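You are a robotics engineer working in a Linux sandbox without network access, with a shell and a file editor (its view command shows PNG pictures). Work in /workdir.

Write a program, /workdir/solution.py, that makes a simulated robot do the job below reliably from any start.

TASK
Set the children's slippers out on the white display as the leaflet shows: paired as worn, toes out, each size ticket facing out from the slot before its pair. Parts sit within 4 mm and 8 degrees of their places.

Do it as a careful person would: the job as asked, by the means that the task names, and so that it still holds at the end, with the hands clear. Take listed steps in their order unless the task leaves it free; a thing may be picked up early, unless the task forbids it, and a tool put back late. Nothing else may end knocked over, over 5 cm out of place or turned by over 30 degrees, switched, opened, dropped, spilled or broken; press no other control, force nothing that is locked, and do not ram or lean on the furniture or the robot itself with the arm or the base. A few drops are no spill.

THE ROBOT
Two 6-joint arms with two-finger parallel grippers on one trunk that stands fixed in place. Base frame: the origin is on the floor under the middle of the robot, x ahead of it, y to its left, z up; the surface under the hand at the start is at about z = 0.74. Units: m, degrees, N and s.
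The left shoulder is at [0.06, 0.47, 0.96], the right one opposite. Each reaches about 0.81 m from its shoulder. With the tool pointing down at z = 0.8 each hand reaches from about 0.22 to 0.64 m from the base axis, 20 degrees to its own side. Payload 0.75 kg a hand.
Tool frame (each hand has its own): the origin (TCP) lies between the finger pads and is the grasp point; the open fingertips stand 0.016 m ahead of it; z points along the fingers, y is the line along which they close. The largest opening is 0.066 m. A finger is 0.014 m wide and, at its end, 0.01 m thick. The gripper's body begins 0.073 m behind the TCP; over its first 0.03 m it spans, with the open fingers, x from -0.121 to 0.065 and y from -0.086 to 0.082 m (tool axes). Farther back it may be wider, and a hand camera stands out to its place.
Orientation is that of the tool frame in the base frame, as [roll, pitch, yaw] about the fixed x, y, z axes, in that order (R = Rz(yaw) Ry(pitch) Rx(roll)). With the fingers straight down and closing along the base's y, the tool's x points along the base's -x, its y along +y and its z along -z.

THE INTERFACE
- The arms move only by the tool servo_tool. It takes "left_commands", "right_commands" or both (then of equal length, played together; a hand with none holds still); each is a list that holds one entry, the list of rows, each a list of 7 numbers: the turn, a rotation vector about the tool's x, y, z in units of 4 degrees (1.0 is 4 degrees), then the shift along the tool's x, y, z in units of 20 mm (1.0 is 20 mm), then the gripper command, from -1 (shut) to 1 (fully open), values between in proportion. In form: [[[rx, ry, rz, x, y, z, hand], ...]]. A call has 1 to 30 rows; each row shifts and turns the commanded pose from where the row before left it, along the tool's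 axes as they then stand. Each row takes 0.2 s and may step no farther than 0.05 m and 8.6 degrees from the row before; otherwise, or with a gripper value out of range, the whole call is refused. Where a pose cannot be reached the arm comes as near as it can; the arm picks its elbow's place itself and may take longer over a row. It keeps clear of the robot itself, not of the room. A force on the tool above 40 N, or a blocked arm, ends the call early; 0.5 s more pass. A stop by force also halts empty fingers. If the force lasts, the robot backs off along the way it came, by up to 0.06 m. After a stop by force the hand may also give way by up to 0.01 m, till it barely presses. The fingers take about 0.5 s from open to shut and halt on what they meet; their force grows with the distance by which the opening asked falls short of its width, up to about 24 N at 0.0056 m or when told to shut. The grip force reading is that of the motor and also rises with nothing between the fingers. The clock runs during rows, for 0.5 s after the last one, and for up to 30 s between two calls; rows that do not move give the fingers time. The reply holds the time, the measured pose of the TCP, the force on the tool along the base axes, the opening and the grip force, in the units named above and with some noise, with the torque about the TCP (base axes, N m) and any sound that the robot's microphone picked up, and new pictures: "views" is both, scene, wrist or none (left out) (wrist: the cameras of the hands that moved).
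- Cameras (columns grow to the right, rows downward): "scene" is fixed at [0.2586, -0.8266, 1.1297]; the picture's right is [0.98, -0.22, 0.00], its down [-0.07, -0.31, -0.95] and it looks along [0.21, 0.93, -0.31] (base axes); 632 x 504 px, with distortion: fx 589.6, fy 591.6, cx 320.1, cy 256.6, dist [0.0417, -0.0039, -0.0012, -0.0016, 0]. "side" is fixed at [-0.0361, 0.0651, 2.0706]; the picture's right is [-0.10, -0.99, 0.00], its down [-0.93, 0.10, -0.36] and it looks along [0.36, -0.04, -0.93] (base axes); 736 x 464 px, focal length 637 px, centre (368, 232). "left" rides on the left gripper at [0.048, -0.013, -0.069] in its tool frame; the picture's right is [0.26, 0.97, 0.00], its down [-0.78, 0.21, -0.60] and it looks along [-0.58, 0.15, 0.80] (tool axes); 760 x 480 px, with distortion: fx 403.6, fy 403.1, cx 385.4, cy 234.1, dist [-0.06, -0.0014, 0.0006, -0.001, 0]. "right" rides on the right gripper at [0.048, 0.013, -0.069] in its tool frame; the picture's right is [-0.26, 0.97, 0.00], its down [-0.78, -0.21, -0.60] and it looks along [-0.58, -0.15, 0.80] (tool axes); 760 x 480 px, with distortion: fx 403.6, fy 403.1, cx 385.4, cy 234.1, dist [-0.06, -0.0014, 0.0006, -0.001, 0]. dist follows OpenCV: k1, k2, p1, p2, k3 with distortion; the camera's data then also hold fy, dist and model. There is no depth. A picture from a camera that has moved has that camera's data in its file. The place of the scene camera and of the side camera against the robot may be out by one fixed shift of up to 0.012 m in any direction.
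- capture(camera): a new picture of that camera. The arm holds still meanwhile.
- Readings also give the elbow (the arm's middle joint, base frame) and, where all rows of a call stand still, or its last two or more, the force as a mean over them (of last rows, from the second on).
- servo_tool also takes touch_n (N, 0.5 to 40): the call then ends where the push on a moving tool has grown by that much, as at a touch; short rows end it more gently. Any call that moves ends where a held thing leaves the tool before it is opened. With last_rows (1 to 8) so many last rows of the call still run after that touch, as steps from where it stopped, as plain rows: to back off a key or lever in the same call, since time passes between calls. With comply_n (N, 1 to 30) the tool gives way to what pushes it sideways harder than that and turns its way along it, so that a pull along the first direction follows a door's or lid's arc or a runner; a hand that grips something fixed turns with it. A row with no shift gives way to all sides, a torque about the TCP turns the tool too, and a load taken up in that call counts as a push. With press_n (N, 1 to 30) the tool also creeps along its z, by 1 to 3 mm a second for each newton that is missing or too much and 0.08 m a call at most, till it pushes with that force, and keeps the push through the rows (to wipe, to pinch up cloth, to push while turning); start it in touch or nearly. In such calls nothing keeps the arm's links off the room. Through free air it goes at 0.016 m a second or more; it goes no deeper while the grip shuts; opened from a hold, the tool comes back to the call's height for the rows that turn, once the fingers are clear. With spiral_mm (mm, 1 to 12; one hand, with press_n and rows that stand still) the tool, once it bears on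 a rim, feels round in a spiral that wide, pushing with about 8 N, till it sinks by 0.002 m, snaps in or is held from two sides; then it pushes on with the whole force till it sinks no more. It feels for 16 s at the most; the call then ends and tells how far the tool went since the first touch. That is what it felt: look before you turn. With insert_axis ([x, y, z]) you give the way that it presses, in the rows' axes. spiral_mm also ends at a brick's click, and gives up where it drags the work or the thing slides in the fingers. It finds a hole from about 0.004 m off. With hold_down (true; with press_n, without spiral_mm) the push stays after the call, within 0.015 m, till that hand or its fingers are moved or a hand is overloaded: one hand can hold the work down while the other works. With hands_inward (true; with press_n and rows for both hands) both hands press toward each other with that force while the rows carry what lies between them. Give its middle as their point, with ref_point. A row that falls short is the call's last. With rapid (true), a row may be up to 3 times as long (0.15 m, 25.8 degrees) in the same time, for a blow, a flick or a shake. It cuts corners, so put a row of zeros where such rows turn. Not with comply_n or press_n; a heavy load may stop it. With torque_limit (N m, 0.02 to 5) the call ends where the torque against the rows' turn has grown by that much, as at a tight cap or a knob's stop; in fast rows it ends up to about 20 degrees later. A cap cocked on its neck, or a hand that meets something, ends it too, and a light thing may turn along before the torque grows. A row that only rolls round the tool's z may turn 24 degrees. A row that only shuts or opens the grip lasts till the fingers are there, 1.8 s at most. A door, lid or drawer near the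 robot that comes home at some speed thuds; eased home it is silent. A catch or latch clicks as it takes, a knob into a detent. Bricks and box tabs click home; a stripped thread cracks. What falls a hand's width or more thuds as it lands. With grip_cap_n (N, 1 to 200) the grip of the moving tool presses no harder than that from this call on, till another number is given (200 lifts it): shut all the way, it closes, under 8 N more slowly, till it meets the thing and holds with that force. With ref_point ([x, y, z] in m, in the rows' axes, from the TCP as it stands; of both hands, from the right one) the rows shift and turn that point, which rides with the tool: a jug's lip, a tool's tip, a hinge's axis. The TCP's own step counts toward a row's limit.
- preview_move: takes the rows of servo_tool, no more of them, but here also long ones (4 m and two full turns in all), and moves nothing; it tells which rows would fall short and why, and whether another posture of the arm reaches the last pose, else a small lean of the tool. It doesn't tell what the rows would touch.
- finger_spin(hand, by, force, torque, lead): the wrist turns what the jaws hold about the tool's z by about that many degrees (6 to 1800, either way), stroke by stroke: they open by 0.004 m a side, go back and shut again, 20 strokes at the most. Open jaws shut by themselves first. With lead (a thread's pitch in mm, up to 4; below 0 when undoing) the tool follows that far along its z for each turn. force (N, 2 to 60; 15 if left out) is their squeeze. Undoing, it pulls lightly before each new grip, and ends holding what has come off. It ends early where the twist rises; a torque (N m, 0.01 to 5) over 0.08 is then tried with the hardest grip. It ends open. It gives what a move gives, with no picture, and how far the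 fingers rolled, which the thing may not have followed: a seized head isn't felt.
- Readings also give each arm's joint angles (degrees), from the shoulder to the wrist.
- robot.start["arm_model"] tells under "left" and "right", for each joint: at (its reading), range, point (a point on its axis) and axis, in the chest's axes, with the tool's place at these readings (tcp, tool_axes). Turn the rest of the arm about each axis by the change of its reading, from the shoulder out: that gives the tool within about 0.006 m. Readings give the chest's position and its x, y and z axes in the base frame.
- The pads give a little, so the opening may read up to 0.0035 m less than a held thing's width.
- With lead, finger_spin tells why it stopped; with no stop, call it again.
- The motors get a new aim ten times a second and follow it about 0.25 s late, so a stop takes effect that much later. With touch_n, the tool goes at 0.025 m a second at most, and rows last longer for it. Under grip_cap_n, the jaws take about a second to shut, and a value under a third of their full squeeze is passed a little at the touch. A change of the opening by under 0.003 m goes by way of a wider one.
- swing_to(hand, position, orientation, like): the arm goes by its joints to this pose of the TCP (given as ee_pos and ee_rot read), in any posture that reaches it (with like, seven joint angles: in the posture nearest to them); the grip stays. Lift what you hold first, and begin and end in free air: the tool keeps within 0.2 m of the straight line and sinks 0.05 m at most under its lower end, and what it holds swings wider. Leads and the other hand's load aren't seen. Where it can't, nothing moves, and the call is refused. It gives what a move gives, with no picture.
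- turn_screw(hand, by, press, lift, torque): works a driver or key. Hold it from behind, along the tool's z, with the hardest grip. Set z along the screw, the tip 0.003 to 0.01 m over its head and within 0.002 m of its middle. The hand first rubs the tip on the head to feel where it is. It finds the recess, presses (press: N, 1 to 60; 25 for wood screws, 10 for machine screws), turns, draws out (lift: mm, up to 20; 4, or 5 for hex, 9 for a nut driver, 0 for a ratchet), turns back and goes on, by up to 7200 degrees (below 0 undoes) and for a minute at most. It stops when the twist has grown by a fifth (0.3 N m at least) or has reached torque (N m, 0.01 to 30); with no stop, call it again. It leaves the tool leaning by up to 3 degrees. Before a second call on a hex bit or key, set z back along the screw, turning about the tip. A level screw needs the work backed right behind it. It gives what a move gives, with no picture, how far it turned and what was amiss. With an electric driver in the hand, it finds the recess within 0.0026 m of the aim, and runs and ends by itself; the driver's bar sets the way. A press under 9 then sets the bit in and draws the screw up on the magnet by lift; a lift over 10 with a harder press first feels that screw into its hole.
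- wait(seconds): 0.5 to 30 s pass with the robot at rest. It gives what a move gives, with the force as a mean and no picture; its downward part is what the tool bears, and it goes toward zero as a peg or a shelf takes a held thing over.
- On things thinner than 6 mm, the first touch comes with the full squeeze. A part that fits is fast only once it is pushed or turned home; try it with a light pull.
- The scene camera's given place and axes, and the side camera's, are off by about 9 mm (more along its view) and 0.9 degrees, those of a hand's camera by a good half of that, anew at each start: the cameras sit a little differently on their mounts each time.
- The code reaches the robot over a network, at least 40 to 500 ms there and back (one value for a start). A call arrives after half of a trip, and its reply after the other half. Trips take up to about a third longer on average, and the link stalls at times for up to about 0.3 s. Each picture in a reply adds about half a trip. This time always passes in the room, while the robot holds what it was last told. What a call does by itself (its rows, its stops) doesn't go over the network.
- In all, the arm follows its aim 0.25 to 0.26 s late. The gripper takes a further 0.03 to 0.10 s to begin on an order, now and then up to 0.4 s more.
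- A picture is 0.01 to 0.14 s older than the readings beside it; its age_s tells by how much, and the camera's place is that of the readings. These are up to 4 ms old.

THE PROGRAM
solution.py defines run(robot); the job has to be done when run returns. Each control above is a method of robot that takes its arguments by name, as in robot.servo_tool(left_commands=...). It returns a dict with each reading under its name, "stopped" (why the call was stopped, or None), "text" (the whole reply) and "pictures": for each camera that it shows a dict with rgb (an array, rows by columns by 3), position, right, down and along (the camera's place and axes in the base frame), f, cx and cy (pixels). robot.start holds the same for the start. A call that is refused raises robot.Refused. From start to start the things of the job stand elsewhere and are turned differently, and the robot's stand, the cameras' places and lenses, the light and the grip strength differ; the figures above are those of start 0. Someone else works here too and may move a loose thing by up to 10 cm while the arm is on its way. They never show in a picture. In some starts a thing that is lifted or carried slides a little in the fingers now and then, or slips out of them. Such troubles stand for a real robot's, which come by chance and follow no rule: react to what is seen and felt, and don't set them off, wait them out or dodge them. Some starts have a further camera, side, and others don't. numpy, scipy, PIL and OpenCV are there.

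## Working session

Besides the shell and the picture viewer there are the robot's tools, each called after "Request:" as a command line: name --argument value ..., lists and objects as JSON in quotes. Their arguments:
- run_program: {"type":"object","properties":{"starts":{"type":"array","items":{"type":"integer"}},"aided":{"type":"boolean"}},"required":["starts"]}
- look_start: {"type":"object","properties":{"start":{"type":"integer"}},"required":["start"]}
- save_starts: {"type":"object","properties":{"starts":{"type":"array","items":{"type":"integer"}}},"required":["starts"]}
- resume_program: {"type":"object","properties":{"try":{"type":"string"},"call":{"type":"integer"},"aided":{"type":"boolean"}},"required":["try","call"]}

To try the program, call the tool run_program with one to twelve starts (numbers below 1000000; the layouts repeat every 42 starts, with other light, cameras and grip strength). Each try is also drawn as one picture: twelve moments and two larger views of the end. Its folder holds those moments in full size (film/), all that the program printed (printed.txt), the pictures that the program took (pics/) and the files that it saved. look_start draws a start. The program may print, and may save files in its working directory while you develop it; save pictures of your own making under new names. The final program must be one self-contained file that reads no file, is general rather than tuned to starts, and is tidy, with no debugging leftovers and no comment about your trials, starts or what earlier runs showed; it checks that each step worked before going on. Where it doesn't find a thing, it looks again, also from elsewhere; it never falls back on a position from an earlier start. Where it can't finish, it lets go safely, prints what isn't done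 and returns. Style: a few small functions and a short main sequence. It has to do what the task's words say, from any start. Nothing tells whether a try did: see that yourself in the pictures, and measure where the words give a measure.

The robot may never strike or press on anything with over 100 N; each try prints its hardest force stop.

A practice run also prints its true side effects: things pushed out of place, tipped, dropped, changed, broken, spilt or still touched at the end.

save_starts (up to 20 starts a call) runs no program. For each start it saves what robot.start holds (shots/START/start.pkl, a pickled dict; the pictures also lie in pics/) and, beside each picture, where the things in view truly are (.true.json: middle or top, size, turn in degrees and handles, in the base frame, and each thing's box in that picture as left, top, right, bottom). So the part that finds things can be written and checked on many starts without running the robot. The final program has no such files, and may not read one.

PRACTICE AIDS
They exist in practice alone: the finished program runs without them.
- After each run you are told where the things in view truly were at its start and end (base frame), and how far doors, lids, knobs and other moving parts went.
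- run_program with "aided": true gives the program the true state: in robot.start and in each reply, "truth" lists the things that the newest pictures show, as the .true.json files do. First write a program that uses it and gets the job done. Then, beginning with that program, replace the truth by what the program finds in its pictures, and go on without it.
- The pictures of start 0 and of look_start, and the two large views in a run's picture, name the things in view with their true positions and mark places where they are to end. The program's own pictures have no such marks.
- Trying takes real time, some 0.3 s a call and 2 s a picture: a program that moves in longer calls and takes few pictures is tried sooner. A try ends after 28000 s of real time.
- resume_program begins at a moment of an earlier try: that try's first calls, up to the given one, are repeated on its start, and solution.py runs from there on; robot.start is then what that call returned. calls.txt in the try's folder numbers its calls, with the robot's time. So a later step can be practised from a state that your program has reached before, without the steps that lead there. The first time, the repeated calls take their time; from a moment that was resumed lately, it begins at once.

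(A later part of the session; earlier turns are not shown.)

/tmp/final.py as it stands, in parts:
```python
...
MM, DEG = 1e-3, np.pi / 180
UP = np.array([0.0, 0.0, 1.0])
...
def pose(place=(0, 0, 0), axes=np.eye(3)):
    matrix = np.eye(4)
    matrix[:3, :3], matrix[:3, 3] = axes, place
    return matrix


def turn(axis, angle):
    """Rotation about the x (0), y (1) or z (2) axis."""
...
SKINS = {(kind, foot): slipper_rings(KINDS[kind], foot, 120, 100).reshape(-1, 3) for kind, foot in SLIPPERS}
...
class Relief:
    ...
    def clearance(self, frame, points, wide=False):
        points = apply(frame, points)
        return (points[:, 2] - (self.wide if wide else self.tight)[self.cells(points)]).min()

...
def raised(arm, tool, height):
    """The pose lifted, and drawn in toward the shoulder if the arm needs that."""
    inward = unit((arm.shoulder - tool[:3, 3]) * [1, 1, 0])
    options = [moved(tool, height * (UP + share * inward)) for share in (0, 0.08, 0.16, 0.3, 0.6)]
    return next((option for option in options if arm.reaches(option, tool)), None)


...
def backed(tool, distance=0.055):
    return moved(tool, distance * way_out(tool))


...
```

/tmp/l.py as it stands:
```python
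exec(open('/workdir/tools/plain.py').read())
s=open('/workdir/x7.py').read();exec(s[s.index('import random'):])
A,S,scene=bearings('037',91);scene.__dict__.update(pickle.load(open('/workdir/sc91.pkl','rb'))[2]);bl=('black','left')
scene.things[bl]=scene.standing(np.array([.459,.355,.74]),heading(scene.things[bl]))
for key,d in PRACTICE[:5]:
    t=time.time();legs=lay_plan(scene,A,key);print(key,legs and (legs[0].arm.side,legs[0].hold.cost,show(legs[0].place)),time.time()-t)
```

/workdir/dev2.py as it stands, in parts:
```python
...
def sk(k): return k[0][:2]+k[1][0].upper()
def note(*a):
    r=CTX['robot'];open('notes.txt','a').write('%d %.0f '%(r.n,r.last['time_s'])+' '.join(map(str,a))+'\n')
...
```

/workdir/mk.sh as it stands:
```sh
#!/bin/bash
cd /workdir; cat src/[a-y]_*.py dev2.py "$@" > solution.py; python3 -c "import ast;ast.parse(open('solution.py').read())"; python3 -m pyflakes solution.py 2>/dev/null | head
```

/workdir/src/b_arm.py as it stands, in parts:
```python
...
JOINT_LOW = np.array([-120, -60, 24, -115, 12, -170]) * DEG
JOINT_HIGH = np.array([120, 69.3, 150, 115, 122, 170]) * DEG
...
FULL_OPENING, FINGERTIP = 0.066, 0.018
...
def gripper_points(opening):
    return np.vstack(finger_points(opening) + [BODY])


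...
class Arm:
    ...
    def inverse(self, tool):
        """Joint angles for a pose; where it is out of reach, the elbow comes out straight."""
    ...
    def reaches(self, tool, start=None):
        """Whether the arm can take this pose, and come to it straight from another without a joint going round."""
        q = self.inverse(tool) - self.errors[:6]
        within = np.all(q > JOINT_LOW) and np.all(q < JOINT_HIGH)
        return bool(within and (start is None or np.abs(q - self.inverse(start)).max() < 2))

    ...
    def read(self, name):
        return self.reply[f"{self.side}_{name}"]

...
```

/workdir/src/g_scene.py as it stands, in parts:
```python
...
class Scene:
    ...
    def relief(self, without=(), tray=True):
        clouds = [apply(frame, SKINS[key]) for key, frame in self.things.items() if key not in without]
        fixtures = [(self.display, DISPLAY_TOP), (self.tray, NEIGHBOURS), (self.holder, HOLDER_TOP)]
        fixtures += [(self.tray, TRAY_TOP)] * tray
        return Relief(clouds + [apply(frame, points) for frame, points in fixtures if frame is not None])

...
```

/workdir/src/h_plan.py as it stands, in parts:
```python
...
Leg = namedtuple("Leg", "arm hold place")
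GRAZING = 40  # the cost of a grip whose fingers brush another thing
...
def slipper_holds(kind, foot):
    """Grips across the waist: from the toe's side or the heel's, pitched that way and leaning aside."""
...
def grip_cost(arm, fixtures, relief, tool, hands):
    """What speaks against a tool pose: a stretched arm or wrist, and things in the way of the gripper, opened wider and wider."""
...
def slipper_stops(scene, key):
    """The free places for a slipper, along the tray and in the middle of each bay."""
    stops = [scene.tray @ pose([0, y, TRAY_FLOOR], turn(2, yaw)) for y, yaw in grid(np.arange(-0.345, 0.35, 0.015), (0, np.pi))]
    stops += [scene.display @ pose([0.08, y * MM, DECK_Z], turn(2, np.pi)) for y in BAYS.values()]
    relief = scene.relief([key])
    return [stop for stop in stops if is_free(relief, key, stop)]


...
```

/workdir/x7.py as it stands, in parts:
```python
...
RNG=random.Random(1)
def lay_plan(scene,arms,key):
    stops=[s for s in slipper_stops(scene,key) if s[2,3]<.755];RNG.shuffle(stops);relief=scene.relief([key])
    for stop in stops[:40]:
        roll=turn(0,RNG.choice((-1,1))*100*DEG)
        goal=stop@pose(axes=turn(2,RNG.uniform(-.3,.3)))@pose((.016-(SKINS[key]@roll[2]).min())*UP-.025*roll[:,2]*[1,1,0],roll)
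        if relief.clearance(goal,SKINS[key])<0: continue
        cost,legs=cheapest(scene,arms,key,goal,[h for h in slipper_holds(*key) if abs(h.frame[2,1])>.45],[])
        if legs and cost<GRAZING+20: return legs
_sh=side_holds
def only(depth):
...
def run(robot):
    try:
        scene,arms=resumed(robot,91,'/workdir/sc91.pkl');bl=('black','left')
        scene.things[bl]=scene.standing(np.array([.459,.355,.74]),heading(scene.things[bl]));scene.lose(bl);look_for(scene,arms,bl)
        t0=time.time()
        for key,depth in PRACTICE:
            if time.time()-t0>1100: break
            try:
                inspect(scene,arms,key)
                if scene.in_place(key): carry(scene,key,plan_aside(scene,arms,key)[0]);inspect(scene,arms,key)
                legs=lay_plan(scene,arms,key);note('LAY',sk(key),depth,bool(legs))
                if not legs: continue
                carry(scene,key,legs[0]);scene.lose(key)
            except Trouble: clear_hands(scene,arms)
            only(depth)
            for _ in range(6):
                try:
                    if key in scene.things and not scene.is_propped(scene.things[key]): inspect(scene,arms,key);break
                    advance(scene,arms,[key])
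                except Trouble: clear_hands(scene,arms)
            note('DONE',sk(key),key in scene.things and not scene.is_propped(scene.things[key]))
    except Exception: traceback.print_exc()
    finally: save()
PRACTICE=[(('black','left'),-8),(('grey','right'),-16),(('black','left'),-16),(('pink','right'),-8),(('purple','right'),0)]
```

Request:
resume_program --try "037_start91" --call 333 --aided false

```text
start 91: the program ran to its end; ended at 871 s after 135 calls; force stops 0; side effects: none; picture: runs/041_start91/film.png
truly, at the start (base frame, m): small right-foot pink mule middle [0.431, 0.303, 0.765], turned -96.0 degrees; small left-foot pink mule middle [0.428, 0.012, 0.765], turned 95.0 degrees; pink size ticket middle [0.645, -0.291, 0.767], turned -101.0 degrees; small right-foot purple rabbit slipper middle [0.426, -0.182, 0.768], turned 84.0 degrees; small left-foot purple rabbit slipper middle [0.429, 0.109, 0.768], turned -87.0 degrees; purple size ticket middle [0.574, -0.277, 0.767], turned -101.0 degrees; small right-foot black cat slipper middle [0.427, -0.085, 0.769], turned -94.0 degrees; small left-foot black cat slipper middle [0.419, 0.391, 0.77], turned 88.0 degrees; black size ticket middle [0.68, -0.299, 0.767], turned -101.0 degrees; small right-foot grey bear slipper middle [0.43, 0.206, 0.773], turned 87.0 degrees; small left-foot grey bear slipper middle [0.425, -0.279, 0.773], turned -89.0 degrees; grey size ticket middle [0.61, -0.284, 0.767], turned -101.0 degrees; long carton tray middle [0.428, 0.06, 0.753], turned -91.0 degrees; red-dot baby slipper middle [0.41, 0.525, 0.756], turned -87.0 degrees; ticket holder middle [0.627, -0.288, 0.75], turned -101.0 degrees
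truly, at the end (base frame, m): small right-foot pink mule middle [0.43, 0.091, 0.765], turned 87.0 degrees; small left-foot pink mule middle [0.655, 0.326, 0.791], turned -83.0 degrees; pink size ticket middle [0.645, -0.291, 0.767], turned -101.0 degrees; small right-foot purple rabbit slipper middle [0.642, 0.047, 0.794], turned -91.0 degrees; small left-foot purple rabbit slipper middle [0.656, 0.168, 0.794], turned -87.0 degrees; purple size ticket middle [0.574, -0.277, 0.767], turned -101.0 degrees; small right-foot black cat slipper middle [0.428, -0.087, 0.769], turned -93.0 degrees; small left-foot black cat slipper middle [0.451, 0.344, 0.77], turned -176.0 degrees; black size ticket middle [0.68, -0.299, 0.767], turned -101.0 degrees; small right-foot grey bear slipper middle [0.429, 0.205, 0.773], turned 88.0 degrees; small left-foot grey bear slipper middle [0.426, -0.28, 0.773], turned -88.0 degrees; grey size ticket middle [0.61, -0.284, 0.767], turned -101.0 degrees; long carton tray middle [0.429, 0.059, 0.753], turned -90.0 degrees; slipper leaflet middle [0.886, 0.139, 0.873], turned -94.0 degrees; green scent jar middle [0.45, -0.59, 0.77], turned -91.0 degrees; yellow scent wick middle [0.46, -0.5, 0.762], turned 90.0 degrees
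truly, parts that move: pink gift box right inner wall turns from 90 (shut) to 0 (open) degrees: 0 at the start, 0 to 0 on the way, 0 at the end; pink gift box right wall top turns from 90 (shut) to 0 (open) degrees: 0 at the start, 0 to 0 on the way, 0 at the end; pink gift box right lid wing turns from 90 (shut) to 0 (open) degrees: 0 at the start, 0 to 0 on the way, 0 at the end; pink gift box right back ear turns from 90 (shut) to 0 (open) degrees: 0 at the start, 0 to 0 on the way, 0 at the end
```

```bash
cd /workdir; cut -c1-170 runs/041_start91/notes.txt; ls runs/041_start91/pics | grep png | sort -n | tr '\n' ' '
```

```text
4 633 look_for blL
16 647   found [0.459 0.355 0.741] tilt 0
19 662   seen blL change [-0.6, -0.6, 0.5, 0.0, 0.0, -0.4]
19 662 LAY blL -8 True
19 662 carry blL left 0/36 [0.459 0.354 0.742] -> [0.432 0.293 0.793]
26 675 TROUBLE the left arm was stopped: stopped in row 4 (left hand): the held thing left the tool; the commanded pose is now the measured one
29 679 11 things
29 679 look_for blL
42 695   found [0.451 0.354 0.741] tilt 0
45 710   seen blL change [-0.0, -0.8, 0.4, 0.0, -0.0, -0.4]
45 710 DONE blL True
48 716   seen grR change [-2.1, 0.7, -0.4, 0.0, -0.0, 0.2]
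48 716 LAY grR -16 True
48 716 carry grR left 0/-36 [0.428 0.208 0.742] -> [0.428 0.068 0.796]
54 729 TROUBLE the fingers met something at the right grey slipper
59 737   seen grR change [1.6, -1.4, 0.1, 0.0, -0.0, 0.4]
59 737 DONE grR True
62 742   seen blL change [4.6, -7.9, 0.0, 0.0, 0.0, 0.8]
62 742 LAY blL -16 True
62 742 carry blL left 24/36 [0.455 0.346 0.742] -> [0.421 0.023 0.793]
69 753 TROUBLE the left arm was stopped: stopped in row 4 (left hand): the held thing left the tool; the commanded pose is now the measured one
72 757 look_for blL
85 773   found [0.452 0.346 0.742] tilt 0
88 787   seen blL change [0.0, -0.4, 0.3, 0.0, -0.0, -0.2]
88 787 DONE blL True
94 794   seen piR change [-0.7, 0.8, -0.1, -0.0, 0.0, 0.3] ERR [-0.7, 0.8, -0.1, -0.0, 0.0, 0.3] True
94 794 carry piR left 12/0 [0.655 0.402 0.767] -> [0.43  0.09  0.742]
112 829   seen piR change [-0.1, 0.4, 0.1, 0.0, 0.0, 0.6]
112 829 LAY piR -8 False
118 837   seen puR change [-1.4, 0.9, -0.1, 0.0, 0.0, -0.3] ERR [-1.4, 0.9, -0.1, 0.0, 0.0, -0.3] True
118 837 carry puR left 34/12 [0.654 0.244 0.767] -> [0.643 0.048 0.768]
135 871   seen puR change [0.2, 1.3, -0.0, 0.0, 0.0, -0.1]
135 871 LAY puR 0 False
374_left.png 381_left.png 384_left.png 387_left.png 390_left.png 393_left.png 396_left.png 408_left.png 411_left.png 414_left.png 417_left.png 421_left.png 424_left.png 427_left.png 435_left.png 438_left.png 441_left.png 453_left.png 456_left.png 459_left.png 462_left.png 465_left.png 469_left.png 472_left.png 474_left.png 490_left.png 494_left.png 497_left.png 500_left.png 514_left.png 
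```

```bash
cd /workdir; python3 - <<'E'
s=open('x7.py').read()
a=s.index('def lay_plan');b=s.index('_sh=side_holds')
s=s[:a]+'''def lay_plan(scene,arms,key,angle):
    stops=[s for s in slipper_stops(scene,key) if s[2,3]<.755];RNG.shuffle(stops);relief=scene.relief([key]);fixtures=scene.relief(scene.things)
    holds=[h for h in slipper_holds(*key) if .25<abs(h.frame[2,1])<.45 and abs(h.frame[0,2])<.25];best=None
    hands=[gripper_points(FULL_OPENING+r) for r in (0,.004,.008)]
    picks=[(a,h) for a in arms for h in holds if grip_cost(a,fixtures,relief,scene.things[key]@h.frame,hands)<GRAZING]
    for lift in np.arange(.008,.07,.006):
        for stop,sign in itertools.product(stops,(-1,1)):
            roll=turn(0,sign*angle*DEG)
            goal=stop@pose((lift-(SKINS[key]@roll[2]).min())*UP-.025*roll[:,2]*[1,1,0],roll)
            if relief.clearance(goal,SKINS[key][::5])<.004: continue
            for a,h in picks:
                t=goal@h.frame
                if a.reaches(t) and a.reaches(backed(t),t) and raised(a,t,.045) is not None and np.all(np.abs(a.inverse(t)[3:]-(JOINT_LOW+JOINT_HIGH)[3:]/2)<(JOINT_HIGH-JOINT_LOW)[3:]/2-6*DEG) and min(relief.clearance(backed(t,g),hands[0]) for g in (0,.03,.055))>.005: return [Leg(a,h,goal)]
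'''+s[b:]
s=s.replace("legs=lay_plan(scene,arms,key);note('LAY',sk(key),depth,bool(legs))","legs=lay_plan(scene,arms,key,angle);note('LAY',sk(key),depth,angle,bool(legs))").replace("for key,depth in PRACTICE","for key,depth,angle in PRACTICE")
s=s[:s.index('PRACTICE=[')]+"PRACTICE=[(('black','left'),-8,104),(('black','left'),-16,112),(('grey','right'),-16,104),(('grey','right'),-8,112),(('black','right'),-8,118),(('purple','right'),-8,108)]\n"
open('x7.py','w').write(s)
E
sed -i 's/for key,d in PRACTICE\[:5\]:/for key,d,an in PRACTICE[:5]:/; s/lay_plan(scene,A,key)/lay_plan(scene,A,key,an)/' /tmp/l.py; python3 /tmp/l.py && ./mk.sh x7.py
```

```text
('black', 'left') ('left', np.float64(1.265625), ([0.431, 0.262, 0.828], [104.0, -0.0, 180.0])) 1.335646152496338
('black', 'left') ('left', np.float64(2.25), ([0.431, 0.263, 0.836], [-112.0, 0.0, -0.0])) 1.3694429397583008
('grey', 'right') ('left', np.float64(2.3675510204081633), ([0.429, 0.007, 0.819], [-104.0, 0.0, -0.0])) 0.8877875804901123
('grey', 'right') ('left', np.float64(2.3675510204081633), ([0.429, 0.023, 0.835], [-112.0, 0.0, -0.0])) 1.1481678485870361
('black', 'right') ('right', np.float64(2.3675510204081633), ([0.428, -0.066, 0.851], [118.0, 0.0, -0.0])) 1.4900691509246826
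```

Request:
resume_program --try "037_start91" --call 333 --aided false

```text
start 91: the program ran to its end; ended at 873 s after 94 calls; force stops 0; side effects: none; picture: runs/042_start91/film.png
truly, at the start (base frame, m): small right-foot pink mule middle [0.431, 0.303, 0.765], turned -96.0 degrees; small left-foot pink mule middle [0.428, 0.012, 0.765], turned 95.0 degrees; pink size ticket middle [0.645, -0.291, 0.767], turned -101.0 degrees; small right-foot purple rabbit slipper middle [0.426, -0.182, 0.768], turned 84.0 degrees; small left-foot purple rabbit slipper middle [0.429, 0.109, 0.768], turned -87.0 degrees; purple size ticket middle [0.574, -0.277, 0.767], turned -101.0 degrees; small right-foot black cat slipper middle [0.427, -0.085, 0.769], turned -94.0 degrees; small left-foot black cat slipper middle [0.419, 0.391, 0.77], turned 88.0 degrees; black size ticket middle [0.68, -0.299, 0.767], turned -101.0 degrees; small right-foot grey bear slipper middle [0.43, 0.206, 0.773], turned 87.0 degrees; small left-foot grey bear slipper middle [0.425, -0.279, 0.773], turned -89.0 degrees; grey size ticket middle [0.61, -0.284, 0.767], turned -101.0 degrees; long carton tray middle [0.428, 0.06, 0.753], turned -91.0 degrees; red-dot baby slipper middle [0.41, 0.525, 0.756], turned -87.0 degrees; ticket holder middle [0.627, -0.288, 0.75], turned -101.0 degrees
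truly, at the end (base frame, m): small right-foot pink mule middle [0.655, 0.4, 0.791], turned -95.0 degrees; small left-foot pink mule middle [0.655, 0.326, 0.791], turned -83.0 degrees; pink size ticket middle [0.645, -0.291, 0.767], turned -101.0 degrees; small right-foot purple rabbit slipper middle [0.654, 0.243, 0.794], turned -94.0 degrees; small left-foot purple rabbit slipper middle [0.656, 0.168, 0.794], turned -87.0 degrees; purple size ticket middle [0.574, -0.277, 0.767], turned -101.0 degrees; small right-foot black cat slipper middle [0.424, -0.057, 0.769], turned -93.0 degrees; small left-foot black cat slipper middle [0.418, 0.31, 0.774], turned -60.0 degrees; black size ticket middle [0.68, -0.299, 0.767], turned -101.0 degrees; small right-foot grey bear slipper middle [0.426, 0.234, 0.773], turned 88.0 degrees; small left-foot grey bear slipper middle [0.423, -0.251, 0.773], turned -88.0 degrees; grey size ticket middle [0.61, -0.284, 0.767], turned -101.0 degrees; red-dot baby slipper middle [0.41, 0.525, 0.756], turned -87.0 degrees; pink gift box right inner wall middle [0.453, 0.609, 0.741], turned to 0.0 degrees (shut 90.0, open 0.0); pink gift box right wall top middle [0.453, 0.642, 0.741], turned to 0.0 degrees (shut 90.0, open 0.0); pink gift box right outer wall middle [0.453, 0.676, 0.741], turned to 0.0 degrees (shut 90.0, open 0.0)
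truly, parts that move: pink gift box right inner wall turns from 90 (shut) to 0 (open) degrees: 0 at the start, 0 to 0 on the way, 0 at the end; pink gift box right wall top turns from 90 (shut) to 0 (open) degrees: 0 at the start, 0 to 0 on the way, 0 at the end; pink gift box right outer wall turns from 90 (shut) to 0 (open) degrees: 0 at the start, 0 to 0 on the way, 0 at the end
Traceback (most recent call last):
  File "solution.py", line 1865, in run
    inspect(scene,arms,key)
    ~~~~~~~^^^^^^^^^^^^^^^^
  File "solution.py", line 1791, in inspect
    b=scene.things[key];CTX['key']=key;_inspect(scene,arms,key)
      ~~~~~~~~~~~~^^^^^
KeyError: ('black', 'left')
```

```bash
cd /workdir; d=$(ls -d runs/04*_start91 | tail -1); cut -c1-170 $d/notes.txt; ls $d/pics | grep png | sort -n | sed 's/.png//;s/_left/L/;s/_right/R/'| tr '\n' ' '
```

```text
4 633 look_for blL
16 647   found [0.459 0.355 0.741] tilt 0
19 662   seen blL change [-0.5, -0.6, 0.4, 0.0, 0.0, -0.2]
19 662 LAY blL -8 104 True
19 662 carry blL left 0/18 [0.459 0.355 0.742] -> [0.428 0.263 0.828]
34 695 11 things
34 695 look_for blL
46 712   found [0.417 0.286 0.775] tilt 101
53 758 TROUBLE the left black slipper is not where it was
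54 761 look_for blL
66 776   found [0.417 0.286 0.775] tilt 101
73 815 TROUBLE the left black slipper is not where it was
74 819 look_for blL
86 834   found [0.417 0.286 0.774] tilt 101
93 870 TROUBLE the left black slipper is not where it was
94 873 DONE blL False
374L 381L 384L 387L 390L 393L 396L 412L 416L 419L 422L 426L 430L 434L 437L 440L 443L 447L 451L 455L 458L 461L 464L 468L 472L 
```

```bash
cd /workdir; ls; ls src; wc -l src/*; cat mk.sh; cat x7.py
```

```text
T007.npy
bench
dev0.py
dev1.py
dev2.py
disp.npy
disp17.pkl
drops.json
err0.pkl
gauge_1.pkl
gauge_24.pkl
hull.pkl
leaf.npy
leaf.pkl
lib0.py
lib1.py
mk.sh
pics
runs
sc17.pkl
sc91.pkl
shape.pkl
shape2.pkl
shots
solution.py
src
src_bak1
src_bak2
src_bak3
src_bak4
src_bak5
src_bak6
src_bak7
src_bak8
src_bak9
start0
tmp.txt
tools
tour_things.pkl
v
x1.py
x2.py
x3.py
x4.py
x5.py
x6.py
x7.py
a_geometry.py
b_arm.py
c_vision.py
d_things.py
e_ways.py
f_survey.py
g_scene.py
h_plan.py
i_moves.py
k_main.py
   79 src/a_geometry.py
  174 src/b_arm.py
  210 src/c_vision.py
  140 src/d_things.py
  111 src/e_ways.py
   71 src/f_survey.py
  483 src/g_scene.py
  171 src/h_plan.py
  190 src/i_moves.py
  121 src/k_main.py
 1750 total
#!/bin/bash
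cd /workdir; cat src/[a-y]_*.py dev2.py "$@" > solution.py; python3 -c "import ast;ast.parse(open('solution.py').read())"; python3 -m pyflakes solution.py 2>/dev/null | head


def resumed(robot,st,f):
    class F: start=pickle.load(open(f'/workdir/shots/{st}/start.pkl','rb'))
    spy=CTX['robot']=Spy(robot);arms=[Arm(F,s) for s in SIDES];arms[0].other,arms[1].other=arms[1],arms[0]
    e,w,d=pickle.load(open(f,'rb'));scene=Scene();scene.__dict__.update(d)
    r=spy.wait(seconds=.5)
    for a,x,y in zip(arms,e,w):
        a.robot,a.reply,a.errors,a.white=spy,r,x,y;a.goal=a.tool;a.aim=a.aim_for(a.tool);a.adrift=True;a.realign()
    if norm(offset(arms[1].goal,arms[1].home))<.08: arms[1].slide(arms[1].home)
    return scene,arms

import random
RNG=random.Random(1)
def lay_plan(scene,arms,key,angle):
    stops=[s for s in slipper_stops(scene,key) if s[2,3]<.755];RNG.shuffle(stops);relief=scene.relief([key]);fixtures=scene.relief(scene.things)
    holds=[h for h in slipper_holds(*key) if .25<abs(h.frame[2,1])<.45 and abs(h.frame[0,2])<.25];best=None
    hands=[gripper_points(FULL_OPENING+r) for r in (0,.004,.008)]
    picks=[(a,h) for a in arms for h in holds if grip_cost(a,fixtures,relief,scene.things[key]@h.frame,hands)<GRAZING]
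    for lift in np.arange(.008,.07,.006):
        for stop,sign in itertools.product(stops,(-1,1)):
            roll=turn(0,sign*angle*DEG)
            goal=stop@pose((lift-(SKINS[key]@roll[2]).min())*UP-.025*roll[:,2]*[1,1,0],roll)
            if relief.clearance(goal,SKINS[key][::5])<.004: continue
            for a,h in picks:
                t=goal@h.frame
                if a.reaches(t) and a.reaches(backed(t),t) and raised(a,t,.045) is not None and np.all(np.abs(a.inverse(t)[3:]-(JOINT_LOW+JOINT_HIGH)[3:]/2)<(JOINT_HIGH-JOINT_LOW)[3:]/2-6*DEG) and min(relief.clearance(backed(t,g),hands[0]) for g in (0,.03,.055))>.005: return [Leg(a,h,goal)]
_sh=side_holds
def only(depth):
    global side_holds
    side_holds=lambda kind:[h for h,g in zip(_sh(kind),grid((1,-1),(8,0,-8,-16),(0,1),(0,20,40))) if g[1]==depth]
def run(robot):
    try:
        scene,arms=resumed(robot,91,'/workdir/sc91.pkl');bl=('black','left')
        scene.things[bl]=scene.standing(np.array([.459,.355,.74]),heading(scene.things[bl]));scene.lose(bl);look_for(scene,arms,bl)
        t0=time.time()
        for key,depth,angle in PRACTICE:
            if time.time()-t0>1100: break
            try:
                inspect(scene,arms,key)
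                if scene.in_place(key): carry(scene,key,plan_aside(scene,arms,key)[0]);inspect(scene,arms,key)
                legs=lay_plan(scene,arms,key,angle);note('LAY',sk(key),depth,angle,bool(legs))
                if not legs: continue
                carry(scene,key,legs[0]);scene.lose(key)
            except Trouble: clear_hands(scene,arms)
            only(depth)
            for _ in range(6):
                try:
                    if key in scene.things and not scene.is_propped(scene.things[key]): inspect(scene,arms,key);break
                    advance(scene,arms,[key])
                except Trouble: clear_hands(scene,arms)
            note('DONE',sk(key),key in scene.things and not scene.is_propped(scene.things[key]))
    except Exception: traceback.print_exc()
    finally: save()
PRACTICE=[(('black','left'),-8,104),(('black','left'),-16,112),(('grey','right'),-16,104),(('grey','right'),-8,112),(('black','right'),-8,118),(('purple','right'),-8,108)]
```

```bash
cd /workdir; ls runs | tail -8; ls runs/042_start91; cat runs/042_start91/printed.txt | tail -40; cat runs/042_start91/notes.txt | tail -60
```

```text
037_start107
037_start162
037_start90
037_start91
037_start99
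040_start91
041_start91
042_start91
calls.txt
film
film.png
last.pkl
logs_00.pkl
logs_01.pkl
moves.pkl
notes.txt
pics
printed.txt
solution.py
state.pkl
states.pkl
Traceback (most recent call last):
  File "solution.py", line 1865, in run
    inspect(scene,arms,key)
    ~~~~~~~^^^^^^^^^^^^^^^^
  File "solution.py", line 1791, in inspect
    b=scene.things[key];CTX['key']=key;_inspect(scene,arms,key)
      ~~~~~~~~~~~~^^^^^
KeyError: ('black', 'left')
4 633 look_for blL
16 647   found [0.459 0.355 0.741] tilt 0
19 662   seen blL change [-0.5, -0.6, 0.4, 0.0, 0.0, -0.2]
19 662 LAY blL -8 104 True
19 662 carry blL left 0/18 [0.459 0.355 0.742] -> [0.428 0.263 0.828]
34 695 11 things
34 695 look_for blL
46 712   found [0.417 0.286 0.775] tilt 101
53 758 TROUBLE the left black slipper is not where it was
54 761 look_for blL
66 776   found [0.417 0.286 0.775] tilt 101
73 815 TROUBLE the left black slipper is not where it was
74 819 look_for blL
86 834   found [0.417 0.286 0.774] tilt 101
93 870 TROUBLE the left black slipper is not where it was
94 873 DONE blL False
```

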